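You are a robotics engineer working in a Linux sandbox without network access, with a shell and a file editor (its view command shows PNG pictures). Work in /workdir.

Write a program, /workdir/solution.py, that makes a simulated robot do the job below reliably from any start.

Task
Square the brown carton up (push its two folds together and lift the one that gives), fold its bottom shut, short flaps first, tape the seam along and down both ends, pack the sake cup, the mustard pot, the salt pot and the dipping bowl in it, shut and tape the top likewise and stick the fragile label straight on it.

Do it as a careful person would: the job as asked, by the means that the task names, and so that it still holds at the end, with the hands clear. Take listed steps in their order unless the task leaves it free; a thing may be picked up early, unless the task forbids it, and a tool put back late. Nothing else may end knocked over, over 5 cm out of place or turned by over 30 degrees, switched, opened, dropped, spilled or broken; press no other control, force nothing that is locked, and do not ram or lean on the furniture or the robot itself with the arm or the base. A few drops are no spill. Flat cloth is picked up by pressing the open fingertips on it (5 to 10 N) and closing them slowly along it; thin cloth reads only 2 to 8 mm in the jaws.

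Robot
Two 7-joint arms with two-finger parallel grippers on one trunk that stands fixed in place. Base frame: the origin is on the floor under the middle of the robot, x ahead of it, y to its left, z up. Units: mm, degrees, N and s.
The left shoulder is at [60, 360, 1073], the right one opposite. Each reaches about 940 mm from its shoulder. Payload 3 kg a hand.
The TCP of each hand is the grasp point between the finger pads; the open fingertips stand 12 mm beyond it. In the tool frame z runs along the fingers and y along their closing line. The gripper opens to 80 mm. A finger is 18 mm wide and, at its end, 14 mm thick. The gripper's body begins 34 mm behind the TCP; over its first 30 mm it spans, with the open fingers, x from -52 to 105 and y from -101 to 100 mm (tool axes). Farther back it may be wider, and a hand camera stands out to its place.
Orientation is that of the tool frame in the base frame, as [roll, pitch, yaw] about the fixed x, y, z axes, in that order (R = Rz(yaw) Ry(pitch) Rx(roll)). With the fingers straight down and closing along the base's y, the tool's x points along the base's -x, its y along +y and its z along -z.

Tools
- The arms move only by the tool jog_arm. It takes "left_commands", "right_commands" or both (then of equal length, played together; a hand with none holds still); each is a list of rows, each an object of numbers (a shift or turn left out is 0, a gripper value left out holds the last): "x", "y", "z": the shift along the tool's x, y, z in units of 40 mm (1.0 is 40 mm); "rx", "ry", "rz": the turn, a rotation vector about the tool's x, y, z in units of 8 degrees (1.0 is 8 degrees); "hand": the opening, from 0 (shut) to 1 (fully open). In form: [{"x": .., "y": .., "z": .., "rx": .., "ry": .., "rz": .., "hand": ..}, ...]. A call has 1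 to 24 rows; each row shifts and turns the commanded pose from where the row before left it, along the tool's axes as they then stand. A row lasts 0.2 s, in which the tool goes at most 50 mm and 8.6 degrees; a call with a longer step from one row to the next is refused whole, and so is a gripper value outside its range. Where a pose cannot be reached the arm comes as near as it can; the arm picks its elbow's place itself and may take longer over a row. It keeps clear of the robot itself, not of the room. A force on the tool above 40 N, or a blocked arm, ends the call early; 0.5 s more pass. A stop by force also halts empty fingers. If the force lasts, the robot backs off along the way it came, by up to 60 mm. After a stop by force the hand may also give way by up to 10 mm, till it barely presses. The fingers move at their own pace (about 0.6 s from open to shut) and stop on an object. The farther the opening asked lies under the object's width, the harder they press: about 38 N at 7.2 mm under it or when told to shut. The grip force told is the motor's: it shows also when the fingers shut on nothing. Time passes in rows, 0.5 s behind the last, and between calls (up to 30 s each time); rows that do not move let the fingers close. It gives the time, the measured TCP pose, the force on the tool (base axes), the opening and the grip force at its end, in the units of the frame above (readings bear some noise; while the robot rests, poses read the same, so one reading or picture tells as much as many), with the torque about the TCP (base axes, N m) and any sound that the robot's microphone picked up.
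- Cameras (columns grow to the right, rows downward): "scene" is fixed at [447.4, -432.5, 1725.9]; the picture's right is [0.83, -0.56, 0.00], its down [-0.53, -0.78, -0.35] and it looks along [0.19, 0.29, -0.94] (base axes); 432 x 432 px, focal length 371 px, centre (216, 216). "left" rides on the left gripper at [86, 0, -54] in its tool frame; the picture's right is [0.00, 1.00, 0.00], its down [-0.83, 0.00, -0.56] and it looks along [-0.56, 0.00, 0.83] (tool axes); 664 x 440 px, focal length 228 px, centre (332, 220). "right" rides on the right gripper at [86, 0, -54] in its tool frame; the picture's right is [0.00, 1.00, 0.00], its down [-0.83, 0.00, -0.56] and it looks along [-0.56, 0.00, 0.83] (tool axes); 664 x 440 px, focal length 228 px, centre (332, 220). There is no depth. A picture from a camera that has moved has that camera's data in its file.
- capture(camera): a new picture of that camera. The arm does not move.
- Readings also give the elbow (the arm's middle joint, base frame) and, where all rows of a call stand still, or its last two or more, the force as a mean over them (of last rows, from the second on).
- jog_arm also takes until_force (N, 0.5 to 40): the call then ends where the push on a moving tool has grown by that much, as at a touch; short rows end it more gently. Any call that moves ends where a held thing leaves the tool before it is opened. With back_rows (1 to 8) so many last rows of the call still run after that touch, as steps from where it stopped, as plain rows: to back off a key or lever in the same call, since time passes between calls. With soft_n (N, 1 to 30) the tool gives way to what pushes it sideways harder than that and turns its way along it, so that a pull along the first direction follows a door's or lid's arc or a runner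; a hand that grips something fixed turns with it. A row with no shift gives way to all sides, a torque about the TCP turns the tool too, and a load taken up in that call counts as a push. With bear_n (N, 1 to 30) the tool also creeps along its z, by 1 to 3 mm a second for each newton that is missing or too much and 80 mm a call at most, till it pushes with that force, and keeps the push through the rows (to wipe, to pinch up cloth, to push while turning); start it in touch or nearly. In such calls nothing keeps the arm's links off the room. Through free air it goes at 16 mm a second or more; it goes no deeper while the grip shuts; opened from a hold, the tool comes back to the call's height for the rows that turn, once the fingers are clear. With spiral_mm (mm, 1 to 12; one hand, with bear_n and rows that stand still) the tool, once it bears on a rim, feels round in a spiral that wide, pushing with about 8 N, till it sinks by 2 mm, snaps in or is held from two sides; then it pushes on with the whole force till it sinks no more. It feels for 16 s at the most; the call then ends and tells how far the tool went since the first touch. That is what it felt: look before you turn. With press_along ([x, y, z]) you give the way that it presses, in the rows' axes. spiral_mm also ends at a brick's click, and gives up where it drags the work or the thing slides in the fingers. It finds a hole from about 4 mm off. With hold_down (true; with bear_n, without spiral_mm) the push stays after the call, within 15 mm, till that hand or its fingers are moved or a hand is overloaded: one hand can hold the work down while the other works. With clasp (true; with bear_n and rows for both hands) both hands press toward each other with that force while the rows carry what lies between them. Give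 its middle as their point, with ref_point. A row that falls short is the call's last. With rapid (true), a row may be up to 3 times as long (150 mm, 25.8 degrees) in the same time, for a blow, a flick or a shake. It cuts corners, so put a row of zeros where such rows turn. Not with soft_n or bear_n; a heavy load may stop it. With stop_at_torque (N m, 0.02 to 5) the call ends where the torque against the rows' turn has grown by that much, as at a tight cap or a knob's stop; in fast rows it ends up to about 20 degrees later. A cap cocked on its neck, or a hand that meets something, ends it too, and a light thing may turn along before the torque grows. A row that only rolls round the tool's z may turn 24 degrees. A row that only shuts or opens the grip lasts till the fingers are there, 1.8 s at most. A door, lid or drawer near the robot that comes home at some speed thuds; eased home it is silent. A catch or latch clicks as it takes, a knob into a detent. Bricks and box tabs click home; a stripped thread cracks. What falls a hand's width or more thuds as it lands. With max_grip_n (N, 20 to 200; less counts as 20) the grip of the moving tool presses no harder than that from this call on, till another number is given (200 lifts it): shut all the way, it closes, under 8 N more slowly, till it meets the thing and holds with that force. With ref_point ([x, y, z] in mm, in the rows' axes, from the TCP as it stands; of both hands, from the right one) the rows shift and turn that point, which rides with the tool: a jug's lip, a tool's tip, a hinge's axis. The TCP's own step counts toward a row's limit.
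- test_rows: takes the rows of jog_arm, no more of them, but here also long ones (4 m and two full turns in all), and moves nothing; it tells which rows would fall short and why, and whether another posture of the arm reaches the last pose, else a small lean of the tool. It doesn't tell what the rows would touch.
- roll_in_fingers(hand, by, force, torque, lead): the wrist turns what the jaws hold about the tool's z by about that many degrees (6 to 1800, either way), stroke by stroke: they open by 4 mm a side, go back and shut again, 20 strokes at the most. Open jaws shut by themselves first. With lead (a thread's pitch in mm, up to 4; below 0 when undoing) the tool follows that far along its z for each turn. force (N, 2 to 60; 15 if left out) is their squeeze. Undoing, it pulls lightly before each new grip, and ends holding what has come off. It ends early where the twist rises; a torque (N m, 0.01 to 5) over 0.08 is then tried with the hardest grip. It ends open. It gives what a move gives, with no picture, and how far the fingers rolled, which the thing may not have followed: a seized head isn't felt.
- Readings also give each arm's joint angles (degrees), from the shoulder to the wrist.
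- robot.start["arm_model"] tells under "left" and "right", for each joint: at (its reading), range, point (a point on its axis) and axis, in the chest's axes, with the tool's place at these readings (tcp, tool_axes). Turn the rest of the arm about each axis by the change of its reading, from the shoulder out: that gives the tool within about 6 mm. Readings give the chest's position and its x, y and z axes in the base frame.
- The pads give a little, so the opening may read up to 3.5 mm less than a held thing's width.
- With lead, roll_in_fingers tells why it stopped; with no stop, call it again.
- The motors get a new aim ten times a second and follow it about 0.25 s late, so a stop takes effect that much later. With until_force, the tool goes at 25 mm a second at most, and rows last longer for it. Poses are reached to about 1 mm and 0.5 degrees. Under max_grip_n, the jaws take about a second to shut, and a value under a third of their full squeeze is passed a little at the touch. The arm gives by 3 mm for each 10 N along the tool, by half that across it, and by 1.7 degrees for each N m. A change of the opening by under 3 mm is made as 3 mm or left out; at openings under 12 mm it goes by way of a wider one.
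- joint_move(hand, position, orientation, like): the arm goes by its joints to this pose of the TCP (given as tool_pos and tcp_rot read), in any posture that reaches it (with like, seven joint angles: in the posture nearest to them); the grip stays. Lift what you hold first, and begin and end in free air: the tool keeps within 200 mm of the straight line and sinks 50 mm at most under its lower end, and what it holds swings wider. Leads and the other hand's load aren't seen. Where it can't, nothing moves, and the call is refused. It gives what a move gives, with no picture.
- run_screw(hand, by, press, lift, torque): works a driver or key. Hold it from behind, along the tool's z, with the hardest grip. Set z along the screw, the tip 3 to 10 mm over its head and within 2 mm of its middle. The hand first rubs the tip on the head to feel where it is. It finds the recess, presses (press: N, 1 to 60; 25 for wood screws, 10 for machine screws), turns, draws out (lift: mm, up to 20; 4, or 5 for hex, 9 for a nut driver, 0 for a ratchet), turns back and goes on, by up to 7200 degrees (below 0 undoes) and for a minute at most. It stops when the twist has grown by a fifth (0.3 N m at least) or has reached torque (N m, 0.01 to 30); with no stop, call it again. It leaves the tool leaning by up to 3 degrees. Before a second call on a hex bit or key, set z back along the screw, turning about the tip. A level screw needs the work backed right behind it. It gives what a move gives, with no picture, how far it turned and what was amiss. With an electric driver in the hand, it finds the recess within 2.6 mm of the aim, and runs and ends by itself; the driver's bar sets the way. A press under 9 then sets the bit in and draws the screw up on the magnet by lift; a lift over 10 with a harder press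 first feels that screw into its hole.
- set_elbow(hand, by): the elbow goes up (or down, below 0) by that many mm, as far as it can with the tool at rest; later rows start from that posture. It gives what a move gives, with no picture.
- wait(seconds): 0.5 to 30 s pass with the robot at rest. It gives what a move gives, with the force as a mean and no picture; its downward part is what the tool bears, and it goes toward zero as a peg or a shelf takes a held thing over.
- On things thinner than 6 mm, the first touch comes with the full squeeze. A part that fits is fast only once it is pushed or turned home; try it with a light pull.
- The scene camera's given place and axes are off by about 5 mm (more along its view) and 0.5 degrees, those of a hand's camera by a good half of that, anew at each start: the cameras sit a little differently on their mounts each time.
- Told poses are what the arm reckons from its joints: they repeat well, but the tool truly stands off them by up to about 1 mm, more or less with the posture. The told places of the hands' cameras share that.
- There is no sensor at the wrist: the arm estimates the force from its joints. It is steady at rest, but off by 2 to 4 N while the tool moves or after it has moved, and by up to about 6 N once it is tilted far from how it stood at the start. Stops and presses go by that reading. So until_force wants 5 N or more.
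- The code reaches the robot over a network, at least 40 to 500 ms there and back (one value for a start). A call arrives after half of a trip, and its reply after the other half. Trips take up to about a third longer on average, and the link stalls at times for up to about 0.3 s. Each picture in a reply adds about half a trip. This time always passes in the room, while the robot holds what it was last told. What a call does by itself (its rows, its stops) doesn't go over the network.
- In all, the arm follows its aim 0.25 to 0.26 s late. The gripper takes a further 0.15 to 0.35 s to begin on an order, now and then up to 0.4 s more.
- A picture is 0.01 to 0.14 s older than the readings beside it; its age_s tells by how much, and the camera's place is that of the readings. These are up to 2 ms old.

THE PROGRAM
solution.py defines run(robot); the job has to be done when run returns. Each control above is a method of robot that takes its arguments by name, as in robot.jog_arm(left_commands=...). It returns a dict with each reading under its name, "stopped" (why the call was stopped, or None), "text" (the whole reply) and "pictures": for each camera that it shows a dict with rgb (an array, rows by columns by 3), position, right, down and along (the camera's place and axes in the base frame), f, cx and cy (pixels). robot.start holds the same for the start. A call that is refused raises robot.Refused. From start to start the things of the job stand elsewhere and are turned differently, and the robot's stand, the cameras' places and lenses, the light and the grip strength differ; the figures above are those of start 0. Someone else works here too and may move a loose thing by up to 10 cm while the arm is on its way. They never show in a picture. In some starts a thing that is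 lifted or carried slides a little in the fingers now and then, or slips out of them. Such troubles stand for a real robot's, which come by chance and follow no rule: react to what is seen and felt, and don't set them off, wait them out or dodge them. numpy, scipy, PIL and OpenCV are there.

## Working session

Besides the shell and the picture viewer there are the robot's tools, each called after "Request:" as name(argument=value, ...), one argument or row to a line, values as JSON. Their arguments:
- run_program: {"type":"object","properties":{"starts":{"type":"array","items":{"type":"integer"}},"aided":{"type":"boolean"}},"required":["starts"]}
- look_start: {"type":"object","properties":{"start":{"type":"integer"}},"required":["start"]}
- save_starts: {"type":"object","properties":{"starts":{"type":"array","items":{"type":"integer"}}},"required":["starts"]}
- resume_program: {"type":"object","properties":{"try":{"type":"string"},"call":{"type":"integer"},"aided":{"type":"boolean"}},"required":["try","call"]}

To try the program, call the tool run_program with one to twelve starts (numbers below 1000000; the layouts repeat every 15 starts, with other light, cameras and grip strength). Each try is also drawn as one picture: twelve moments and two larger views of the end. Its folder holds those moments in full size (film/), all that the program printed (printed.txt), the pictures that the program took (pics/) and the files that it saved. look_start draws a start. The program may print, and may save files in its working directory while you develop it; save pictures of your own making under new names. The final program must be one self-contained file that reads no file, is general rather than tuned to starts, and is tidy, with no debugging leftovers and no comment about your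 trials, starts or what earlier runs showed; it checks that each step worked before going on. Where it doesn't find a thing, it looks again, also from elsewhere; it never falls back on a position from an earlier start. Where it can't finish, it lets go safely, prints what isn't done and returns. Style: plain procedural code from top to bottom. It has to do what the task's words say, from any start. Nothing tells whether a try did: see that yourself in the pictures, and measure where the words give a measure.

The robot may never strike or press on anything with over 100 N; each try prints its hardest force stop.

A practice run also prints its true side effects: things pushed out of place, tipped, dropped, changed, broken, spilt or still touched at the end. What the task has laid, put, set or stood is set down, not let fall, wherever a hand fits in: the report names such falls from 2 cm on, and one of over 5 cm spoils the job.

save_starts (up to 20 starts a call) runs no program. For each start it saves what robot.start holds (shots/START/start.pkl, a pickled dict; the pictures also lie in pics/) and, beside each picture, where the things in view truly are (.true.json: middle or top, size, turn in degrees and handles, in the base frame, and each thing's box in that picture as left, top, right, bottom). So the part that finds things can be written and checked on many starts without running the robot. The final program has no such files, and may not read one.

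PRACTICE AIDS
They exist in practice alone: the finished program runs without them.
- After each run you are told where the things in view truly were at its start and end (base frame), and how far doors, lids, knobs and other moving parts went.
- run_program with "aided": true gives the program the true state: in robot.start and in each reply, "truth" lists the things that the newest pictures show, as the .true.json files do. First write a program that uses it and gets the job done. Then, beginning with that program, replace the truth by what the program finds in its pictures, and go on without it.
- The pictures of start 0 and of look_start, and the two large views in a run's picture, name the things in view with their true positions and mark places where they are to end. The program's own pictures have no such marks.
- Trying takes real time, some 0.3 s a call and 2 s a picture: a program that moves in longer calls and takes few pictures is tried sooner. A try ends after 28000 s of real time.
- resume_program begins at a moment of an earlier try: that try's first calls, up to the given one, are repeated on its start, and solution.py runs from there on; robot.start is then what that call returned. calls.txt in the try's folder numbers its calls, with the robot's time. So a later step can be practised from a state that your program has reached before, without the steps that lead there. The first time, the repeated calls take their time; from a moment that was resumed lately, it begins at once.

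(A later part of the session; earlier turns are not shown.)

View /workdir/v/a.png

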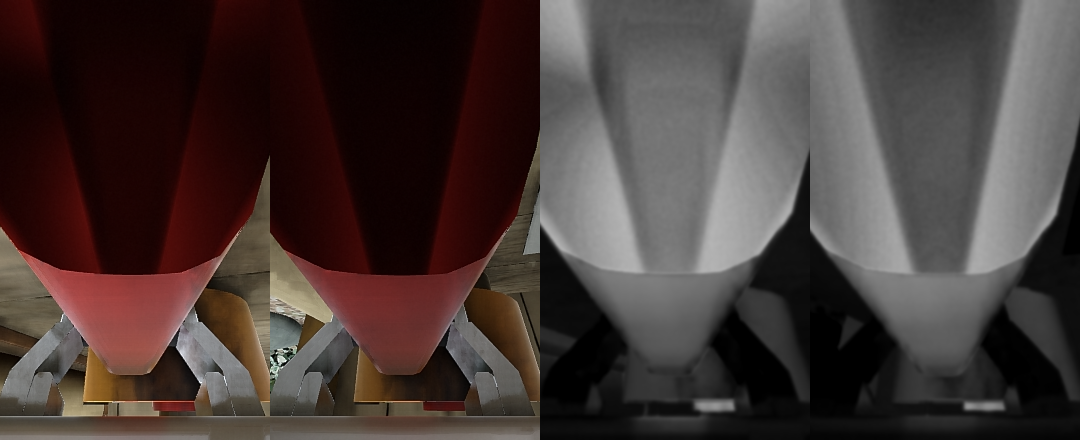

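```bash
cd /workdir; ls src dev; wc -l src/*; cat src/i_tape.py
```

```text
dev:
build
col.py
dg.py
dr.py
e1.py
e10.py
e11.py
e12.py
e13.py
e14.py
e15.py
e16.py
e17.py
e18.py
e19.py
e2.py
e20.py
e21.py
e3.py
e4.py
e5.py
e6.py
e7.py
e8.py
e9.py
ed.py
fp.py
fp2.py
gp.py
gp2.py
gp3.py
harness.py
ib.py
jq
k2.py
kin.py
last
lay.pkl
lay.py
lg
lib0.py
mh.py
mk
mont.py
mover.py
ob.py
off.py
ot.py
plan.py
rs.py
s1.py
sh
t.py
tail0.py
tip.py
tp
truth.pkl
vis.py
watch
x1.py
x2.py
x3.py

src:
a_head.py
b_move.py
c_camera.py
d_fit.py
e_find.py
f_survey.py
g_pots.py
h_box.py
i_tape.py
j_pack.py
k_label.py
y_run.py
   42 src/a_head.py
  172 src/b_move.py
   78 src/c_camera.py
   71 src/d_fit.py
  128 src/e_find.py
   52 src/f_survey.py
  326 src/g_pots.py
  252 src/h_box.py
  243 src/i_tape.py
   74 src/j_pack.py
   80 src/k_label.py
   66 src/y_run.py
 1584 total
# ---------------------------------------------------------------- tape

def gun_grip(place, lift=0):
    return local(place, GUN_GRIP, -17, 29 + lift), tilted(place[2] + 180, GUN_TILT), None


def tail_grip(place, side=1):
    """A hold of the end of the gun's handle, from which it can swing."""
    return local(place, -130, -17 * side, 29), tilted(90 + (place[2] - 90) % 180), None


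def shut_box():
    return solid(state["box"], HALF_LENGTH + BOARD, HALF_WIDTH + BOARD, SKIRT + HEIGHT)


def gun_room(pose):
    """The room that the right hand, opened for the handle, has there from the paper roll and from the carton."""
    return [gap_to(hand_balls("right", shifted(pose, 0, 56)), [thing]).min() for thing in (fixtures()[-1], shut_box())]


def grippable(place, spare, grip=gun_grip):
    """The nearest place at which the hand gets at the gun's handle with that much to spare."""
    while np.linalg.norm(wrist("right", grip(place))[0] - shoulder("right")) > ARM - spare:
        place = place - X * 2
    while gun_room(grip(place))[1] < spare - 3:
        place = place - Y * 2
    while gun_room(grip(place))[0] < spare - 3:
        place = place + Y * 2
    return place


def grip_handle(pose):
    travel("right", shifted(pose, Z * 45, 56), 220)
    return not move(right=pose, mm=8, until_force=12) and 19 < shut("right", 200) < 25


def locate_gun():
    for shift in (-130, -190):
        view = look_from("right", on_table(state["gun"], 300) + X * shift, tilted(180, 8))
        place = find_gun([view], state["gun"], (110, 110, 40))
        if place is not None:
            if np.linalg.norm((place - state["gun"])[:2]) > 35:   # someone else has given it a new place
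                state["gun home"] = place
            state["gun"] = place
            return place
    raise RuntimeError("the tape gun can't be seen")


def right_gun(place, side):
    """Lift the gun by its tail till it hangs, and lay it down between carton and paper roll, hub up and nose ahead."""
    grip, nose = tail_grip(place, side), on_table((850, (state["box"][1] - 50 + state["rolls"][1]) / 2), 29)
    R = turn(Z, 90 - 90 * side - place[2]) @ grip[1]
    arc = [(nose - X * 285 * cos(a) + Z * 268 * sin(a), turn(Y, -a / 2) @ R, None) for a in range(90, -1, -10)]
    if grip_handle(grip):
        hanging = [between("right", shifted(grip, Z * 300), shifted(arc[0], Z * 30), part) for part in np.linspace(0, 1, 6)]
        with suppress(Slip):
            move(right=[drawn_in("right", pose) for pose in hanging] + arc, mm=12, deg=6)
    let_go("right", 56)


def recover_gun():
    """Find the gun after it has slipped out of the fingers, and bring it to lie so that it can be taken again."""
    let_go("right", 56)
    for attempt in range(8):
        views = [look_from("right", on_table((x, y), 380 + 5 * attempt), tilted(*way))
                 for x, y, *way in ((800, -420, 350, 30), (700, -470, 180, 28), (560, -420, 180, 15))]
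        for side in (1, -1):
            place = find_gun(views, (750, -430, 35), (240, 260, 180), side)
            if place is not None:
                break
        else:
            continue
        handy = side > 0 and -100 < place[2] < 170
        grip, state["gun"] = gun_grip if handy else lambda at: tail_grip(at, side), place
        if (grippable(place, 3, grip) != place).any():
            drag(local(place, 36, 9.5 * side, 57), grippable(place, 20, grip) - place, [shut_box()])
        elif handy:
            return
        else:
            right_gun(place, side)
    raise RuntimeError("the tape gun fell and could not be got back")


def drag_gun(goal):
    """Slide the gun over the table: by the end of its handle if the hand has room there, else by its hub."""
    grip, shift = tail_grip(state["gun"]), (goal - state["gun"]) * (1, 1, 0)
    if min(reach_to_spare("right", grip), *gun_room(grip), *gun_room(shifted(grip, shift))) < 3:
        drag(local(state["gun"], 36, 9.5, 57), shift)
    else:
        if grip_handle(grip):
            with suppress(Slip):
                move(right=shifted(aim("right"), shift), mm=8)
        let_go("right", 56)
    state["gun"] = goal


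def lay_gun(place, slowly_from=12):
    move(right=gun_grip(place, slowly_from), mm=20)
    move(right=gun_grip(place, -6), mm=2, until_force=9)
    let_go("right", 56)
    move(right=gun_grip(place, 150), mm=20)
    state["gun"] = place


def take_gun():
    """Grip the gun's handle, lift it and see that it hasn't slid. Gives the place to put it back in."""
    def red_pixels():
        return shades(look("right"), 1.5)[..., 1] > 0.85

    for _ in range(8):
        place = locate_gun()
        if (grippable(place, 3) != place).any():
            drag_gun(grippable(place, 12))
        elif not grip_handle(gun_grip(place)):
            let_go("right", 56)
        else:
            rest, before = grippable(state["gun home"], 8), red_pixels()
            state["taken at"]["right"] = gun_grip(rest)
            lift = 150 if abs(place[2] - rest[2]) < 30 else 210   # to swing round, it has to clear the carton
            way = [between("right", gun_grip(place, lift), gun_grip(rest, lift), part) for part in (0, 0.5, 1)]
            move(right=[drawn_in("right", pose) for pose in way], mm=10)
            if changed(before, red_pixels()) < 0.25:
                return rest
            lay_gun(rest, 70)
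    raise RuntimeError("the tape gun could not be picked up")


def changed(before, after):
    return (before != after).sum() / max(before.sum(), 1)


def return_gun():
    for _ in range(3):
        if np.linalg.norm((locate_gun() - state["gun home"])[:2]) < 30:
            return
        drag_gun(state["gun home"] + (state["gun"] - state["gun home"]) * 0.15)
    raise RuntimeError("the tape gun isn't back in its place")


def gun_at(u, z, lean, w=0):
    """The pose that has the gun's roller at (u, w, z) of the carton, its handle leaning toward the robot."""
    along = toward(state["box"][2])
    nose, back = along * sin(lean) - Z * cos(lean), along * cos(lean) + Z * sin(lean)
    R = axes(np.cross(back, nose), back) @ turn(Y, GUN_TILT)
    return on_box(u, w, z) - nose * (143 - GUN_GRIP) + back * 33, R, None


def feel_wall(us, z, lean):
    """Edge the roller through these u till the tape is heard to take on an end of the carton, or that end is felt.
    Gives the u at which it bears lightly."""
    way, pushes, state["heard"] = np.sign(us[-1] - us[0]), [], ""
    for u in us:
        move(right=gun_at(u, z, lean), mm=3)
        pushes.append(-way * force("right") @ toward(state["box"][2]))
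        if "rip" in state["heard"] or len(pushes) > 2 and pushes[-1] - min(pushes[1:]) > 5.5:
            return u + way
    raise RuntimeError("the tape gun doesn't feel the carton's end")


def begin_strip(top):
    """Roll the tape up the far end and to the middle of the seam. Gives the u of that end as the roller felt it and
    the roller's height, or None if the tape broke."""
    move(right=[gun_at(150, top + 30, 5), gun_at(135, top - 45, 5)], mm=25, deg=6)
    weight = force("right")[2]
    end = feel_wall(range(131, 95, -2), top - 45, 5) - 6
    move(right=gun_at(end + 6, top, 5), mm=5)
    move(right=[gun_at(end + 7 * cos(a), top + 7 * sin(a), 5 + a / 9) for a in (30, 60, 90)] + [gun_at(end - 8, top + 7, 15)], mm=3)
    level = top + 7
    while force("right")[2] - weight < 11 and level > top - 2:
        level -= 1
        move(right=gun_at(end - 8, level, 15), mm=3)
    move(right=gun_at(0, level, 15), mm=6)
    if "rip" in state["heard"] and "snap" not in state["heard"]:
        return end, level
    move(right=gun_at(0, top + 40, 5), mm=10)
    return None


def end_strip(top, far_end, level):
    """Roll the tape on and down the near end, and tip the gun till its blade cuts. False if it broke before."""
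    end = far_end - 2 * (HALF_LENGTH + BOARD)
    move(right=[gun_at(u, level - 1, lean) for u, lean in ((-40, 30), (-80, 45), (end, 55))], mm=10, deg=3)
    corner = [gun_at(end - off, top + up, lean) for off, up, lean in ((5, 5.5, 62), (10, 3, 69), (17, -2, 76), (17, -9, 76))]
    move(shifted(aim("left"), -Z * 4), corner, mm=4)
    whole = "snap" not in state["heard"]
    wall = feel_wall(end + np.arange(-16, 6, 1.2), top - 9, 76)
    move(right=gun_at(wall + 1.5, top - 48, 76), mm=3)
    move(right=[gun_at(wall + 0.5, top - 48, lean) for lean in range(70, 39, -5)], mm=6)
    move(right=[gun_at(-160, top - 48, 37), gun_at(-160, top + 40, 20)], mm=10)
    return whole


def taped(top):
    """Look at the carton from both ends: does the tape run along the seam and down both of them?"""
    views, end = [], HALF_LENGTH + BOARD
    for hand, side in zip(HANDS, (-1, 1)):
        views.append(look_from(hand, on_box(230 * side, 0, top + 140), tilted(state["box"][2] + 90 - 90 * side)))
        travel(hand, station(hand, state["box"]), 260)

    def orange(view, u, z):
        shade = sample(view, vec(*[on_box(u, w, z) for w in (-10, 0, 10, -50, -40, 40, 50)]), 1.5)
        return np.median(shade[:3, 1:3].sum(1)) - np.median(shade[3:, 1:3].sum(1)) > 0.12

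    return (all(orange(views[0], u, top) or orange(views[1], u, top) for u in range(-90, 91, 30))
            and all(orange(view, side * end, top - depth) for view, side in zip(views, (-1, 1)) for depth in (15, 35)))


def hold_beside_seam(top):
    press = tips_at(on_box(0, 50, top - 7), tilted(state["box"][2] + 90, -42), 70, edge=9)
    move(left=shifted(aim("left"), Z * 15), mm=5)
    move(left=[shifted(aim("left"), Z * 50 + toward(state["box"][2] + 90) * 80), shifted(press, Z * 30)], mm=20)
    move(left=press, mm=5)


def lay_strip(top):
    """While the left hand holds the carton, tape it from its far end to its near end, and lay the gun down."""
    rest = take_gun()
    halfway = between("right", gun_grip(rest, 250), gun_at(60, top + 40, 5, -170), 0.5)
    move(right=[halfway, gun_at(150, top + 30, 5, -150)], mm=25, deg=6)
    begun = begin_strip(top) or begin_strip(top)
    require(begun, "the tape doesn't take on the carton")
    hold_beside_seam(top)
    whole = end_strip(top, *begun)
    move(right=[gun_at(-40, top + 40, 5, -170), halfway, gun_grip(rest, 150)], mm=25, deg=6)
    lay_gun(rest)
    return whole


def tape_seam(base):
    for attempt in range(8):
        try:
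            whole = lay_strip(base + HEIGHT)
        except Slip:
            recover_gun()
            continue
        move(left=shifted(aim("left"), Z * 80 + toward(state["box"][2] + 90) * 40), mm=20)
        locate_box(base, 90, 90)
        if (whole or attempt > 1) and taped(base + HEIGHT):
            return
        hold_beside_seam(base + HEIGHT)
    raise RuntimeError("the tape doesn't cover the seam and both ends")
```

```bash
cd /workdir; cat src/a_head.py src/b_move.py src/c_camera.py; ls runs/071_start3/pics | grep right | tail -30; grep -n "changed(" src/*
```

```text
"""Square up a flat carton, tape its bottom, pack four pots, tape its top and label it.

Units are mm, degrees and N, in the robot's base frame. A pose is (TCP position, tool axes as columns,
opening or None). The carton's own axes are u (along the seam), w (across it) and z (up from the table).
"""
import itertools
from contextlib import suppress

import cv2
import numpy as np
from scipy.optimize import least_squares
from scipy.spatial.transform import Rotation

X, Y, Z = np.eye(3)
HANDS = ("left", "right")
LOWEST_HEADING = {"left": -60, "right": 55}   # each wrist turns through one circle from here
ARM = 717        # from the shoulder to the wrist, at the most
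FREE_PACE = 35   # mm a row, in free air only

HALF_LENGTH, HALF_WIDTH, BOARD, FLAP = 105, 75, 3.5, 75
WALL, SKIRT = 98.5, 74     # upside down, the carton stands that much higher on its open top flaps
HEIGHT = WALL + 2 * BOARD
WORK_SPOT = (672, -180)    # both hands reach all round the carton here
ACROSS, ALONG = -90, -20   # the seam's heading for short flaps and packing, and for long flaps and tape

POTS = {   # height, radius of the mouth, how red and how yellow the rim is
    "dipping bowl": (35, 18, (0.35, 0.11)),
    "salt pot": (39, 17, (0.12, 0.18)),
    "sake cup": (41, 18.5, (-0.12, -0.24)),
    "mustard pot": (43, 13.5, (0.23, 0.55)),
}
HIGHEST_GRIP = {"dipping bowl": 40, "salt pot": 36, "sake cup": 42, "mustard pot": 48}
POT_RADIUS, POT_GRIP = 27.5, 30      # with the TCP that high, the fingertips hold a pot's card sleeve
FEEDER, LABEL_ASIDE = 75, 36        # the label's height on its feeder, and its place beside the seam
ROLL_RADIUS, ROLL_HEIGHT, ROLLS_APART = 59, 75, 1090   # the paper rolls at both ends of the bench
GUN_GRIP, GUN_TILT = -37, -17   # the head-heavy tape gun can't sag from here: its handle lies against the hand
ANY, CARD, CLAY, DARK = (0, 0, 0), (3, 8, 4), (0, 8, 4), (-3, 0, 0)   # contrasts, see outline
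WHITE, GREY, RED = (2, -3, -3), (0, -6, -6), (0, 4, -2)

state = {}


# ---------------------------------------------------------------- geometry

def vec(*values):
    return np.array(values, float)


def unit(v):
    return v / np.linalg.norm(v)


def cos(angle):
    return np.cos(np.radians(angle))


def sin(angle):
    return np.sin(np.radians(angle))


def turn(axis, angle):
    return Rotation.from_rotvec(unit(axis) * np.radians(angle)).as_matrix()


def toward(heading):
    return vec(cos(heading), sin(heading), 0)


def heading_of(v):
    return np.degrees(np.arctan2(v[1], v[0]))


def on_table(place, height=0):
    return vec(place[0], place[1], state["table"] + height)


def local(place, u, w, z):
    """The point (u, w, z) of a thing that stands at place = (x, y, heading)."""
    return on_table(place, z) + toward(place[2]) * u + toward(place[2] + 90) * w


def axes(z, y):
    """Tool axes with the fingers along z and closing along y."""
    x = unit(np.cross(y, z))
    return np.column_stack([x, np.cross(unit(z), x), unit(z)])


def tilted(heading, tilt=0):
    """Tool axes with the camera toward heading and the fingers swung that way by tilt from straight down."""
    return axes(toward(heading) * sin(tilt) - Z * cos(tilt), toward(heading - 90))


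def tips_at(point, R, opening=None, edge=0):
    """The pose that has the fingertips (or their edge, at that tool x) at point."""
    return point - R @ vec(edge, 0, 12), R, opening


def eye_at(point, R):
    return point - R @ vec(86, 0, -54), R, 80


def shifted(pose, shift, opening=None):
    return pose[0] + shift, pose[1], pose[2] if opening is None else opening


# ---------------------------------------------------------------- motion

class Slip(RuntimeError):
    """What the named hand held has left its fingers."""


def call(name, **arguments):
    reply = getattr(state["robot"], name)(**arguments)
    if "left_tool_pos" in reply:
        state["reading"] = reply
    state["heard"] += " ".join(line for line in reply["text"].splitlines() if "heard" in line)
    return reply


def require(condition, problem):
    if not condition:
        raise RuntimeError(problem)


def measured(hand):
    reading = state["reading"]
    R = Rotation.from_euler("xyz", reading[hand + "_tcp_rot"], degrees=True).as_matrix()
    return vec(*reading[hand + "_tool_pos"]), R, None


def aim(hand):
    return state["aim"][hand]


def width(hand):
    return state["reading"][hand + "_width"]


def force(hand):
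    return vec(*state["reading"][hand + "_force"])


def swing_and_heading(hand, R):
    """Split tool axes into a swing from straight down (a rotation vector) and the camera's heading."""
    across = np.cross(-Z, R[:, 2])
    swing = across * np.arccos(np.clip(-R[2, 2], -1, 1)) / max(np.linalg.norm(across), 1e-9)
    heading = heading_of(Rotation.from_rotvec(-swing).apply(R[:, 0]))
    return swing, (heading - LOWEST_HEADING[hand]) % 360 + LOWEST_HEADING[hand]


def between(hand, a, b, part):
    """The pose that part of the way from a to b, turning the way round that the wrist allows."""
    (swing_a, heading_a), (swing_b, heading_b) = swing_and_heading(hand, a[1]), swing_and_heading(hand, b[1])
    swing = Rotation.from_rotvec(swing_a + (swing_b - swing_a) * part).as_matrix()
    return a[0] + (b[0] - a[0]) * part, swing @ tilted(heading_a + (heading_b - heading_a) * part), b[2]


def rows_needed(hand, a, b, mm, deg):
    way = [between(hand, a, b, part)[1] for part in np.linspace(0, 1, 7)]
    angle = 6 * max(np.degrees(Rotation.from_matrix(p.T @ q).magnitude()) for p, q in zip(way, way[1:]))
    return max(1, int(np.ceil(max(np.linalg.norm(b[0] - a[0]) / mm, angle / deg))))


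def row(a, b):
    step = [*a[1].T @ (b[0] - a[0]) / 40, *Rotation.from_matrix(a[1].T @ b[1]).as_rotvec(degrees=True) / 8]
    command = dict(zip(("x", "y", "z", "rx", "ry", "rz"), map(float, step)))
    if b[2] is not None:
        command["hand"] = float(np.clip(b[2] / 80, 0, 1))
    return command


def move(left=None, right=None, mm=FREE_PACE, deg=7.5, **options):
    """Take one or both hands through their poses in step, at mm and deg a row. True if a touch ended it.

    Rows are relative, so the robot's aim is reckoned along; readings taken in free air put the reckoning right."""
    goals = {hand: way if isinstance(way, list) else [way]
             for hand, way in zip(HANDS, (left, right)) if way is not None}
    path = {hand: [aim(hand)] for hand in goals}
    for index in range(max(map(len, goals.values()))):
        legs = {hand: (path[hand][-1], way[min(index, len(way) - 1)]) for hand, way in goals.items()}
        count = max(rows_needed(hand, *leg, mm, deg) for hand, leg in legs.items())
        for hand, leg in legs.items():
            path[hand] += [between(hand, *leg, (k + 1) / count) for k in range(count)]
    for first in range(0, max(map(len, path.values())) - 1, 24):
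        piece = {hand: way[first:first + 25] for hand, way in path.items()}
        commands = {hand + "_commands": [row(a, b) for a, b in zip(way, way[1:])] for hand, way in piece.items()}
        reply = call("jog_arm", **commands, **options)
        if reply["stopped"] or "out of reach" in reply["text"]:
            state["aim"].update({hand: measured(hand) for hand in piece})
            if "left the tool" in str(reply["stopped"]):
                raise Slip(next(hand for hand in piece if hand + " hand" in reply["stopped"]))
            touched = "until_force" in options and any(words in str(reply["stopped"]) for words in ("as was asked", "its limit"))
            require(touched, reply["stopped"] or "a pose is out of reach")
            return True
        state["aim"].update({hand: (*way[-1][:2], None) for hand, way in piece.items()})
    if mm == FREE_PACE:
        state["aim"].update({hand: measured(hand) for hand in goals})
    return False


def move_one(hand, way, **options):
    return move(**{hand: way}, **options)


def shut(hand, newtons):
    """Shut the fingers and tell how thick the thing between them is."""
    move_one(hand, shifted(aim(hand), 0, 0), mm=1, max_grip_n=newtons)
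    return width(hand)


def let_go(hand, opening):
    move_one(hand, shifted(aim(hand), 0, opening), mm=1)


# ---------------------------------------------------------------- cameras

def seated(picture, mount):
    """A camera's place and axes (right, down, along as columns), corrected by how it sits on its mount."""
    R = np.column_stack([picture["right"], picture["down"], picture["along"]])
    return picture["position"] + R @ mount[:3], R @ Rotation.from_rotvec(mount[3:], degrees=True).as_matrix()


def project(view, points):
    seen = (points - view["eye"]) @ view["axes"]
    depth = np.maximum(seen[..., 2:], 1e-3)
    return seen[..., :2] / depth * view["f"] + (view["cx"] - 0.5, view["cy"] - 0.5)


def sight_lines(view, pixels):
    """Unit vectors through pixels, in the camera's own axes."""
    lines = np.column_stack([(pixels - (view["cx"] - 0.5, view["cy"] - 0.5)) / view["f"], np.ones(len(pixels))])
    return lines / np.linalg.norm(lines, axis=1, keepdims=True)


def hide(view, corners):
    """Mark what lies behind a convex body as not seen."""
    outline = cv2.convexHull(np.clip(project(view, corners), -5000, 5000).astype(np.int32))
    cv2.fillConvexPoly(view["clear"], outline, 0)


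def make_view(hand, picture):
    view = dict(picture, hand=hand, clear=np.ones(picture["rgb"].shape[:2], np.uint8))
    view["eye"], view["axes"] = seated(picture, state["mount"].get(hand, np.zeros(6)))
    (tcp, R, _), gap, spare = measured(hand), width(hand) / 2, 2 if hand in state["mount"] else 9
    for side in (-1, 1):
        finger = [(x * (half + spare), side * (gap + y), z) for x in (-1, 1)
                  for half, thick, z in ((9, 15, 12 + spare), (12, 30, -40)) for y in (-spare, thick + spare)]
        hide(view, tcp + vec(*finger) @ R.T)
    hide(view, tcp + vec(*itertools.product((-30, 20), (-104, 104), (-34 + spare, -60))) @ R.T)
    return view


def look(hand):
    return make_view(hand, call("capture", camera=hand)["pictures"][hand])


def calibrate(views):
    """Find how both hand cameras sit on their mounts from features that several pictures share."""
    sift, pairs = cv2.SIFT_create(1500, contrastThreshold=0.008), []
    features = [sift.detectAndCompute(cv2.cvtColor(view["rgb"], cv2.COLOR_RGB2GRAY), view["clear"]) for view in views]
    for i, j in itertools.combinations(range(len(views)), 2):
        matches = [best for best, second in cv2.BFMatcher().knnMatch(features[i][1], features[j][1], k=2)
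                   if best.distance < 0.8 * second.distance]
        if matches:
            pairs.append((i, sight_lines(views[i], vec(*[features[i][0][m.queryIdx].pt for m in matches]) - 0.25),
                          j, sight_lines(views[j], vec(*[features[j][0][m.trainIdx].pt for m in matches]) - 0.25)))

    def crossings(mounts):
        """For each match, by how many pixels the sight lines miss each other, and at what height."""
        cameras = [seated(view, mounts.reshape(2, 6)[HANDS.index(view["hand"])]) for view in views]
        misses, heights = [], []
        for i, a, j, b in pairs:
            a, b, base = a @ cameras[i][1].T, b @ cameras[j][1].T, cameras[j][0] - cameras[i][0]
            normal = np.cross(a, b)
            size = np.linalg.norm(normal, axis=1) + 1e-9
            far_a, far_b = ((np.cross(base, line) * normal).sum(1) / size ** 2 for line in (b, a))
            misses.append(normal @ base / size / np.clip(np.hypot(far_a, far_b), 300, 2000) * views[i]["f"])
            heights.append(cameras[i][0][2] + far_a * a[:, 2])
        return np.concatenate(misses), np.concatenate(heights)

    mounts, spread = np.zeros(12), np.tile([3, 3, 5, 0.3, 0.3, 0.3], 2)
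    for slack in (4, 1.2, 0.4):
        good = abs(crossings(mounts)[0]) < 4 * slack
        mounts = least_squares(lambda m: np.r_[crossings(m)[0][good], 0.3 * m / spread], mounts,
                               loss="cauchy", f_scale=slack, x_scale=spread).x
    require(good.sum() > 150, "the hand cameras' pictures share too little to calibrate them")
    state["mount"] = dict(zip(HANDS, mounts.reshape(2, 6)))
    for view in views:
        view["eye"], view["axes"] = seated(view, state["mount"][view["hand"]])
    return crossings(mounts)[1][good]


280_right.json
280_right.png
282_right.json
282_right.png
290_right.json
290_right.png
294_right.json
294_right.png
296_right.json
296_right.png
303_right.json
303_right.png
308_right.json
308_right.png
310_right.json
310_right.png
317_right.json
317_right.png
321_right.json
321_right.png
324_right.json
324_right.png
331_right.json
331_right.png
335_right.json
335_right.png
337_right.json
337_right.png
345_right.json
345_right.png
src/i_tape.py:122:            if changed(before, red_pixels()) < 0.25:
src/i_tape.py:128:def changed(before, after):
```

```bash
cd /workdir; cat src/g_pots.py src/j_pack.py src/y_run.py
```

```text
# ---------------------------------------------------------------- room for the hand

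def shoulder(hand):
    start = state["robot"].start
    return vec(*start["arm_model"][hand]["point"][0]) + start["chest position"]


def wrist(hand, pose):
    """Where the forearm ends, and the way from the tool's axis to there."""
    heel, along = pose[0] - pose[1][:, 2] * 207, pose[1][:, 2]
    back = unit(np.cross(np.cross(along, shoulder(hand) - heel), along))
    return heel + back * 88, back


def reach_to_spare(hand, pose):
    """The mm left till the arm is stretched, or the degrees left till the wrist is wound up, whichever is less."""
    arm = wrist(hand, pose)[0] - shoulder(hand)
    wound = swing_and_heading(hand, pose[1])[1] - heading_of(arm) - (135 if hand == "left" else 225)
    return min(ARM - np.linalg.norm(arm), 155 - abs(wound))


def drawn_in(hand, pose):
    """The pose, moved toward the robot if the arm doesn't reach it."""
    while np.linalg.norm(arm := wrist(hand, pose)[0] - shoulder(hand)) > ARM - 2:
        pose = shifted(pose, -3 * toward(heading_of(arm)))
    return pose


def hand_balls(hand, pose):
    """Balls (x, y, z, radius) that fill the fingers, the gripper, its camera, the wrist and the forearm."""
    gap = pose[2] / 2
    balls = [(0, side * (gap + y), z, r) for side in (-1, 1) for y, z, r in ((7, 4, 10), (12, -18, 13))]
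    balls += [(0, y, -54, 21) for y in range(-84, 85, 21)] + [(0, y, -80, 30) for y in (-75, 75)]
    balls += [(43 * cos(a), 43 * sin(a), -55, 11) for a in range(0, 360, 45)]
    balls += [(x, y, -59, 19) for x in (72, 98) for y in (-10, 10)] + [(0, 0, z, 52) for z in (-105, -155, -205)]
    balls = vec(*balls)
    balls[:, :3] = pose[0] + balls[:, :3] @ pose[1].T
    centre, back = wrist(hand, pose)
    bracket = np.cross(pose[1][:, 2], back) * (-75 if hand == "left" else 75)
    forearm = unit(shoulder(hand) - centre)
    return np.vstack([balls, *[(*centre + shift, 55) for shift in (0, bracket, bracket + forearm * 80, forearm * 180)]])


def solid(place, half_u=0, half_w=0, top=0, rounded=0, bulge=0):
    """An obstacle: an upright rectangle, widened sideways by rounded and to all sides by bulge."""
    return place, half_u, half_w, top, rounded, bulge


def gap_to(balls, solids):
    """For each ball, the room between it and the nearest solid."""
    gaps = np.full(len(balls), np.inf)
    for place, half_u, half_w, top, rounded, bulge in solids:
        u, w, z = ((balls[:, :3] - on_table(place)) @ np.column_stack([toward(place[2]), toward(place[2] + 90), Z])).T
        aside = np.maximum(np.hypot(np.maximum(abs(u) - half_u, 0), np.maximum(abs(w) - half_w, 0)) - rounded, 0)
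        gaps = np.minimum(gaps, np.hypot(aside, np.maximum(z - top, 0)) - bulge - balls[:, 3])
    return gaps


def fixtures():
    """The table, the feeder, its label and the paper rolls."""
    feeder = (*local(state["label"], 26, 0, 0)[:2], state["label"][2])
    return [solid(feeder, 999, 999, -8), solid(feeder, 60, 60, 75), solid(state["label"], 58, 39, 76),
            *[solid((800, y, 0), 400, 0, ROLL_HEIGHT, bulge=ROLL_RADIUS) for y in state["rolls"]]]


def other_pots(name):
    return [solid(place, top=POTS[other][0], rounded=POT_RADIUS) for other, place in state["pots"].items() if other != name]


def open_box(place):
    return [solid(place, HALF_LENGTH + 38, HALF_WIDTH + 4, 170), solid(place, HALF_LENGTH + 4, HALF_WIDTH + 54, 162)]


def obstacles(name):
    return fixtures() + other_pots(name) + state["standing"]


def pack_spot():
    """Where the carton is packed: as far from the pots as the tape gun and the left arm's reach allow."""
    return vec(676, np.clip(state["gun"][1] + 215, -260, -175), ACROSS)


# ---------------------------------------------------------------- handling pots

def pot_pose(place, heading, tilt, short, height, opening=70):
    """A hold of the pot at place, with the TCP at that height and that much short of the pot's axis."""
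    return on_table(place, height) - toward(heading) * short * np.sign(tilt), tilted(heading, tilt), opening


def lifted(pose, height, opening=None):
    """The pose that much higher, and a little to the side that the wrist is on."""
    way = 2 * Z - pose[1][:, 2]
    return shifted(pose, way / way[2] * min(height, 70) + Z * max(height - 70, 0), opening)


def best_hold(place, solids, hands=HANDS, tilts=(0, 15, 30, 45, 52), shorts=(0,), height=POT_GRIP, step=15, facing=None):
    """The roomiest way to hold a pot at a place, as (room, hand, heading, tilt, short, height)."""
    holds = []
    for hand, part, tilt, short in itertools.product(hands, range(15, 360, step), tilts, shorts):
        heading = LOWEST_HEADING[hand] // 15 * 15 + part
        if facing is not None and cos(heading - facing) < 0.9:
            continue
        pose = pot_pose(place, heading, tilt, short, height)
        room = reach_to_spare(hand, pose)
        room = min(room, gap_to(hand_balls(hand, pose), solids).min()) if room > 0 else -99
        ease = min(room, 22) + min(room, 5) - 0.06 * abs(tilt) - 0.01 * abs(heading - 180) - 0.8 * short
        holds.append((ease, room, hand, heading, tilt, short, height))
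    return max(holds)[1:]


def travel(hand, pose, height):
    """Go up, across at that height over the table, and down to the pose."""
    up, over = (shifted(end, Z * max(state["table"] + height - end[0][2], 0)) for end in (aim(hand), pose))
    count = (rows_needed(hand, up, over, FREE_PACE, 7.5) + 2) // 3
    move_one(hand, [drawn_in(hand, between(hand, up, over, k / count) if k else up) for k in range(count + 1)] + [pose])


def look_from(hand, point, R):
    travel(hand, drawn_in(hand, eye_at(point, R)), 260)
    return look(hand)


def drag(point, shift, solids=()):
    """Press the right fingertips on a thing's top at point, and slide it over the table."""
    def room(pose):
        return min(min(reach_to_spare("right", end), *gap_to(hand_balls("right", end)[4:], [*fixtures(), *solids]), 15)
                   for end in (pose, shifted(pose, shift)))

    press = max((tips_at(point, tilted(heading, tilt), 40, edge=9 if tilt < 0 else -9)
                 for tilt in (0, 15, 30, 45, 55, -30, -42) for heading in (*range(180, 391, 15), *range(165, 74, -15))), key=room)
    travel("right", shifted(press, Z * 12), 220)
    if move(right=shifted(press, -Z * 10), mm=2, until_force=8):
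        move(right=[shifted(aim("right"), way - Z * 3.5) for way in (0, shift)], mm=6)
    move(right=shifted(aim("right"), Z * 40), mm=10)


def stand_aside(hand):
    pose = on_table((480, 430 if hand == "left" else -450), 330), tilted(180), 80
    if np.linalg.norm(aim(hand)[0] - pose[0]) > 5:
        travel(hand, pose, 260)


def search_pots():
    """Look for the loose pots again, note where they are, and right one that has rolled over."""
    for attempt in range(9):
        stand_aside("right")
        views = [look_from("left", on_table((x, y), 380 - 5 * attempt), tilted(heading, 25))
                 for x, y, heading in ((600, 60, 150), (640, state["rolls"][0] - 130, 180), (780, 60, 0))]
        found = {name: find_pot(views, name, (750, 100), (230, 420)) for name in state["pots"]}
        state["pots"].update({name: place for name, place in found.items() if place is not None})
        missing = next((name for name, place in found.items() if place is None), None)
        if missing is None:
            return
        place = find_fallen_pot(views, obstacles(missing)[1:])
        if place is not None:
            state["pots"][missing] = place
            try:
                right_pot(missing, mouth_heading(views, missing, place))
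            except Slip as slip:
                leave_pot(slip.args[0])
    raise RuntimeError(f"the {missing} doesn't stand anywhere in sight")


def leave_pot(hand):
    let_go(hand, 70)
    move_one(hand, lifted(aim(hand), 60), mm=12)


def hover(name, hold):
    _, hand, *grip = hold
    stand_aside(HANDS[hand == "left"])
    travel(hand, lifted(pot_pose(state["pots"][name], *grip), 60, 80), 240)


def grip_pot(name, hold):
    _, hand, *grip = hold
    pose = pot_pose(state["pots"][name], *grip)
    move_one(hand, [lifted(pose, 40), pose], mm=8, until_force=12)
    if np.linalg.norm(aim(hand)[0] - pose[0]) < 4 and 30 < shut(hand, 25) < 58:
        state["taken at"][hand] = aim(hand)
        move_one(hand, lifted(aim(hand), 60), mm=12)
        return True
    leave_pot(hand)
    return False


def put_pot(hand, pose):
    travel(hand, lifted(pose, 60), 240 if state["standing"] else 150)
    move_one(hand, lifted(pose, 7), mm=8)
    move_one(hand, lifted(pose, -0.3), mm=1, until_force=7)
    leave_pot(hand)


def pick_pot(name, hold):
    """Take a pot and lift it a little. False if it isn't where it was noted; then its new place is noted."""
    hover(name, hold)
    noted = state["pots"][name]
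    place = find_pot([look(hold[1])], name, noted, (120, 120))
    if place is not None:
        state["pots"][name] = place
        if np.linalg.norm(place - noted) > 7:
            return False
        if grip_pot(name, hold):
            return True
    search_pots()
    return False


def free_spot(name, hold, near):
    """A free spot near that place where this hold can set the pot down, and the pose for that."""
    _, hand, _, tilt, short, height = hold
    front = min(640, *(place[0] for place in state["pots"].values()))
    spots = vec(*[(x, y, state["table"] + 30, POT_RADIUS) for x in np.arange(front, 860, 12) for y in np.arange(-60, state["rolls"][0], 12)])
    room = np.minimum(gap_to(spots, fixtures()[1:] + other_pots(name)), gap_to(spots - (0, 0, 30, 0), state["keep out"]) + 20)
    wish = np.minimum(room, 50) - 0.12 * np.linalg.norm(spots[:, :2] - near, axis=1)
    spots = [spots[k] for k in np.argsort(-wish) if room[k] > 20 and np.linalg.norm(spots[k, :2] - state["pots"][name][:2]) > 25]
    for spot in spots[:150]:
        room, _, *grip = best_hold(spot, obstacles(name), (hand,), (tilt,), (short,), height)
        if room > 6 and best_hold(spot, fixtures() + other_pots(name) + open_box(pack_spot()), tilts=(0, 30, 45))[0] > 6:
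            return vec(*spot[:2], 0), pot_pose(spot, *grip, None)
    return None, None


def holds_for(names):
    """Ways to take one of these pots, the surest first: where it is tight, higher up and with the fingers' edges."""
    wide, tight = dict(shorts=(0, 8)), dict(tilts=(-30, -22, -14, -6, 2), step=5)
    for least, short, high in ((3, None, False), (2, 0, False), (-1, 0, True), (-2, 3, True), (-4, 6, True)):
        for name in names:
            way = wide if short is None else dict(tight, shorts=(short,), height=HIGHEST_GRIP[name] if high else POT_GRIP + 2)
            holds = sorted((best_hold(state["pots"][name], obstacles(name), (hand,), **way) for hand in HANDS), reverse=True)
            yield from ((name, hold) for hold in holds if hold[0] > least)


def shift_pot(names, near):
    """Carry the first of these pots that a hand has room for to a free spot."""
    for name, hold in holds_for(names):
        spot, pose = free_spot(name, hold, near)
        if spot is None:
            continue
        if pick_pot(name, hold):
            put_pot(hold[1], pose)
            state["pots"][name] = spot
            state["shifted"].append(name)
        return True
    return False


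def right_pot(name, mouth):
    """Take a fallen pot with the hand leaning to its mouth's side, and set it down leaning the other way.
    Where there is no room for that, any hold brings it into the open."""
    place = state["pots"][name]
    leaning = (best_hold(place, obstacles(name), tilts=(tilt,), facing=mouth + 180 * (tilt > 0)) for tilt in (-30, 52, -15, 35, 0, 20))
    for _, hold in itertools.chain(((name, hold) for hold in leaning if hold[0] > 1), holds_for([name])):
        pose = free_spot(name, (*hold[:3], 52 if hold[3] < 10 else -30, 0, POT_GRIP + hold[4]), (720, place[1]))[1]
        if pose is not None:
            hover(name, hold)
            if grip_pot(name, hold):
                put_pot(hold[1], pose)
            return
    raise RuntimeError(f"no hand can get at the {name}, which has rolled over")


def hook_pot(name):
    """Put one fingertip into a pot that no hold has room for, and slide it to where there is more."""
    def way_is_free(shift):
        balls = vec(*[(*on_table(place + shift * part, 20), POT_RADIUS - 2) for part in (0.25, 0.5, 0.75, 1)])
        return (place + shift)[0] > 620 and gap_to(balls, solids[1:] + (state["standing"] or state["keep out"][:1])).min() > 0

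    def room(hook):
        hand, poses = hook[0], [shifted(hook[1], shift * part) for part in (0, 0.5, 1)]
        return min(min(12, reach_to_spare(hand, pose), *gap_to(hand_balls(hand, pose), solids)) for pose in poses)

    place, solids = state["pots"][name], obstacles(name)
    mouth = on_table(place, POTS[name][0] - 6)
    hooks = [(hand, tips_at(mouth + toward(heading + side) * 47, tilted(heading, tilt), 80))
             for tilt, hand, heading, side in itertools.product((0, -8, 15, -16, 32, -28), HANDS, range(0, 360, 10), (90, -90))]
    shifts = filter(way_is_free, [toward(way) * far for far in (45, 90) for way in range(0, 360, 20)])
    for shift in sorted(shifts, key=lambda shift: -best_hold(place + shift, solids, tilts=(0, 30, 45), step=30)[0])[:3]:
        hand, pose = hook = max(hooks, key=room)
        if room(hook) > -4:
            stand_aside(HANDS[hand == "left"])
            travel(hand, lifted(pose, 60), 240)
            move_one(hand, lifted(pose, 14), mm=8)
            move_one(hand, pose, mm=2, until_force=6)
            move_one(hand, shifted(aim(hand), shift), mm=4, until_force=15)
            move_one(hand, lifted(aim(hand), 60), mm=8)
            search_pots()
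            return True
    return False


def free_pots(names):
    """Shift one of these pots toward the packing place. Failing that, slide one out of its corner, or shift
    another pot away, the least handled and nearest first."""
    def rank(other):
        distance = min(np.linalg.norm(state["pots"][other] - state["pots"][name]) for name in names)
        return other in names, state["shifted"].count(other), distance

    fresh = [name for name in names if state["shifted"][-2:] != [name, name]]
    cornered = (name for name in names if best_hold(state["pots"][name], fixtures() + state["standing"], shorts=(0, 8))[0] < 3)
    require(shift_pot(fresh, (640, pack_spot()[1] + 290))
            or any(hook_pot(name) for name in cornered)
            or any(shift_pot([other], (600, state["rolls"][0])) for other in sorted(state["pots"], key=rank)),
            f"no hand can get at the {names[0]}")


def clear_pots(keep_out):
    """Move those pots that stand where the carton needs room, or that it would shut off."""
    def in_the_way(name):
        place = state["pots"][name]
        return (gap_to(vec((*on_table(place), POT_RADIUS)), keep_out)[0] < 0
                or best_hold(place, fixtures() + open_box(pack_spot()))[0] < 4)

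    state["keep out"], state["standing"] = keep_out, []
    for _ in range(14):
        names = [name for name in POTS if in_the_way(name)]
        if not names:
            return
        try:
            free_pots(names)
        except Slip as slip:
            leave_pot(slip.args[0])
            search_pots()
    raise RuntimeError("the pots could not be moved out of the carton's way")


# ---------------------------------------------------------------- packing

def fetch_pot(name):
    """Take the pot with the right hand, held for packing. False if it first had to be found or moved within reach."""
    state["keep out"], state["standing"] = [solid(state["box"], HALF_LENGTH + 125, 400)], open_box(state["box"])
    hold = best_hold(state["pots"][name], obstacles(name), ("right",), (30,))
    if hold[0] > 4:
        return pick_pot(name, hold)
    free_pots([name])
    return False


def in_box(u, w, z, roll=0, pivot=0, opening=None):
    """The right hand's pose in the carton with the TCP at (u, w, z) and the camera over the nearer long wall, then
    rolled about a point pivot above the TCP so that the fingers swing toward greater u. The gripper is as long as
    the carton, so only this reaches the ends."""
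    rolled = turn(toward(state["box"][2] + 90), -roll)
    return on_box(u, w, z + pivot) - rolled @ Z * pivot, rolled @ tilted(state["box"][2] + 90 * np.sign(w), 30), opening


def look_in_box():
    return [look_from("right", on_box(0, 0, 290), tilted(180, 34))]


def set_in(name, u, across, roll):
    """Fetch a pot and stand it on the carton's floor; across gives w at three heights on its way down.
    False if it slipped and stands elsewhere in the carton."""
    floor = (2 * BOARD if roll else BOARD) + 14 * abs(sin(roll))
    way = [in_box(u, w, floor + POT_GRIP + height, roll, -POT_GRIP) for w, height in zip(across, (190, 45, 0))]
    for _ in range(12):
        try:
            if fetch_pot(name):
                travel("right", way[0], 240)
                move(right=way[1], mm=15)
                move(right=way[2], mm=4, until_force=15)
                require(aim("right")[0][2] < way[2][0][2] + 15, f"something is in the {name}'s way in the carton")
                let_go("right", width("right") + 11)
                move(right=shifted(aim("right"), Z * 30), mm=10)
                return True
        except Slip as slip:
            leave_pot(slip.args[0])
            if slip.args[0] == "right" and find_pot(look_in_box(), name, state["box"], (60, 88)) is not None:
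                return False
            search_pots()
    raise RuntimeError(f"the {name} could not be packed")


def push_to_end(side, w):
    """Put the shut fingers beside the pot just set down, and open them to slide it to that end."""
    move(right=in_box(0, w, 78, -12 * side, 60))
    shut("right", 20)
    move(right=[in_box(0, w, 44, -12 * side, 60), in_box(0, w, 44, 8 * side, 60)], mm=8, deg=4)
    move(right=[in_box(0, w, 44, 8 * side, 60, opening) for opening in range(14, 57, 6)], mm=1)
    move(right=in_box(0, w, 80, opening=46), mm=10)


def pack_pots():
    places = (("dipping bowl", 32, (-18, -37, -43), 17), ("mustard pot", -32, (-16, -33, -38), -17),
              ("salt pot", 0, (25, 44, 26), 0), ("sake cup", 0, (-18, -37, -41), 0))
    stood = {}
    for name, u, across, roll in places:
        if set_in(name, u, across, roll):
            if roll:
                push_to_end(np.sign(roll), across[-1])
            move(right=in_box(0, across[0], 250), mm=20)
            stood[name] = 72 * np.sign(u), across[-1], 0
        del state["pots"][name]
        locate_box(0, -27, -42)
    views = look_in_box()
    for name, spot in stood.items():
        mouth = outline(circle(0, 0, POTS[name][0] + BOARD, POTS[name][1]), 99, DARK)
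        require(fit(views, mouth, on_box(*spot)[:2], (27, 27), 3)[1] > 0.4, f"the {name} doesn't stand in the carton")


# ---------------------------------------------------------------- the job

def close_bottom():
    turn_box((SKIRT, 0, 0), -90, vec(*WORK_SPOT, ACROSS))
    if not fold_short_flaps(SKIRT, 0, 155):   # a long flap that leans in stands in their way
        turn_box((SKIRT, 0, 0), -90, vec(*WORK_SPOT, ALONG))
        splay_flaps(state["box"][2] + 90, HALF_WIDTH, SKIRT + WALL + BOARD, 27)
        turn_box((SKIRT, 0, -6), -90, vec(*WORK_SPOT, ACROSS))
        require(fold_short_flaps(SKIRT, 0, 155), "the bottom's short flaps jam")
    turn_box((SKIRT, 90, 0), -90, vec(*WORK_SPOT, ALONG))
    fold_long_flaps(SKIRT, 0, HANDS)
    hold_seam(SKIRT)


def tape_bottom():
    tape_seam(SKIRT)


def open_top():
    turn_over()
    locate_box(0, 0, 0)
    splay_flaps(state["box"][2] + 90, HALF_WIDTH, WALL + BOARD, 88)
    turn_box((0, 0, -42), 0, pack_spot())
    splay_flaps(state["box"][2] + 180, HALF_LENGTH, WALL, 60)
    locate_box(0, -27, -42)


def close_top():
    require(fold_short_flaps(0, -30, 135), "the top's short flaps jam")
    turn_box((0, 80, -40), -90, vec(*WORK_SPOT, ALONG))
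    fold_long_flaps_over_pots()
    hold_seam(0)


def tape_top():
    tape_seam(0)


def let_go_safely(hand):
    """Set down what the hand still carries where it took it, open the fingers and draw them back."""
    with suppress(RuntimeError, state["robot"].Refused):
        if hand in state["taken at"] and width(hand) > 15 and state["reading"][hand + "_grasp_force"] > 8:
            travel(hand, shifted(state["taken at"][hand], Z * 25), 400)
            move_one(hand, shifted(state["taken at"][hand], -Z * 3), mm=2, until_force=7)
    with suppress(RuntimeError, state["robot"].Refused):
        let_go(hand, width(hand) + 12)
        move_one(hand, lifted(aim(hand), 150), mm=10)


STEPS = [survey, make_room, square_up, stand_up, close_bottom, tape_bottom, open_top, pack_pots, close_top, tape_top,
         stick_label, return_gun]


def run(robot):
    state.clear()
    state.update({"robot": robot, "reading": robot.start, "heard": "", "mount": {}, "taken at": {}, "shifted": []})
    state["aim"] = {hand: measured(hand) for hand in HANDS}
    for index, step in enumerate(STEPS):
        try:
            step()
        except (RuntimeError, robot.Refused) as problem:
            for hand in HANDS[::-1]:
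                let_go_safely(hand)
            print(f"Stopped by {problem!r}. Not done:", ", ".join(left.__name__.replace("_", " ") for left in STEPS[index:]))
            return
    print("The carton is packed, taped and labelled.")
```

```bash
cd /workdir; grep -n "capture" runs/071_start3/calls.txt | tail -12; sed -n 333,346p runs/071_start3/calls.txt | cut -c1-120; cat dev/mont.py; diff <(sed -n '/^def take_gun/,/^def return_gun/p' src_067/i_tape.py) <(sed -n '/^def take_gun/,/^def return_gun/p' src/i_tape.py)
```

```text
260:260 746.4 s capture
264:264 754.3 s capture
266:266 759.1 s capture
273:273 776.9 s capture
277:277 785.0 s capture
279:279 789.7 s capture
286:286 808.0 s capture
290:290 816.2 s capture
292:292 820.9 s capture
298:298 836.5 s capture
299:299 836.9 s capture
300:300 837.4 s capture
#!/usr/bin/env python3
"""mont.py out cols scale files... ; file may be name:x0,y0,x1,y1 ; suffix @r rotates 180"""
import sys
from PIL import Image, ImageDraw
out,cols,sc=sys.argv[1],int(sys.argv[2]),float(sys.argv[3])
ims=[]
for f in sys.argv[4:]:
    r=f.endswith('@r'); f=f[:-2] if r else f
    n,_,c=f.partition(':'); im=Image.open(n).convert('RGB')
    if c: im=im.crop(tuple(map(int,c.split(','))))
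    im=im.resize((int(im.width*sc),int(im.height*sc)),Image.BICUBIC)
    if r: im=im.rotate(180)
    ImageDraw.Draw(im).text((3,3),n.split('/')[-1],fill=(255,255,0),stroke_width=1,stroke_fill=(0,0,0)); ims.append(im)
w=max(i.width for i in ims);h=max(i.height for i in ims)
W=Image.new('RGB',(w*min(cols,len(ims)),h*((len(ims)+cols-1)//cols)))
for k,i in enumerate(ims): W.paste(i,((k%cols)*w,(k//cols)*h))
W.save('/workdir/v/'+out+'.png'); print(W.size)
2c2,5
<     """Grip the gun's handle and lift it. Gives the place to put it back in."""
---
>     """Grip the gun's handle, lift it and see that it hasn't slid. Gives the place to put it back in."""
>     def red_pixels():
>         return shades(look("right"), 1.5)[..., 1] > 0.85
> 
7,10c10,13
<             continue
<         travel("right", gun_grip(place, 45, 56), 160)
<         if not move(right=gun_grip(place), mm=8, until_force=12) and 19 < shut("right", 200) < 25:
<             rest = grippable(state["gun home"], 8)
---
>         elif not grip_handle(gun_grip(place)):
>             let_go("right", 56)
>         else:
>             rest, before = grippable(state["gun home"], 8), red_pixels()
12,14c15,20
<             move(right=[gun_grip(place, 60), gun_grip((*rest[:2], place[2]), 120), gun_grip(rest, 150)], mm=10)
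<             return rest
<         let_go("right", 56)
---
>             lift = 150 if abs(place[2] - rest[2]) < 30 else 210   # to swing round, it has to clear the carton
>             way = [between("right", gun_grip(place, lift), gun_grip(rest, lift), part) for part in (0, 0.5, 1)]
>             move(right=[drawn_in("right", pose) for pose in way], mm=10)
>             if changed(before, red_pixels()) < 0.25:
>                 return rest
>             lay_gun(rest, 70)
18,23c24,25
< def lay_gun(place):
<     move(right=gun_grip(place, 12), mm=20)
<     move(right=gun_grip(place, -6), mm=2, until_force=7)
<     let_go("right", 56)
<     move(right=gun_grip(place, 150), mm=20)
<     state["gun"] = place
---
> def changed(before, after):
>     return (before != after).sum() / max(before.sum(), 1)
```

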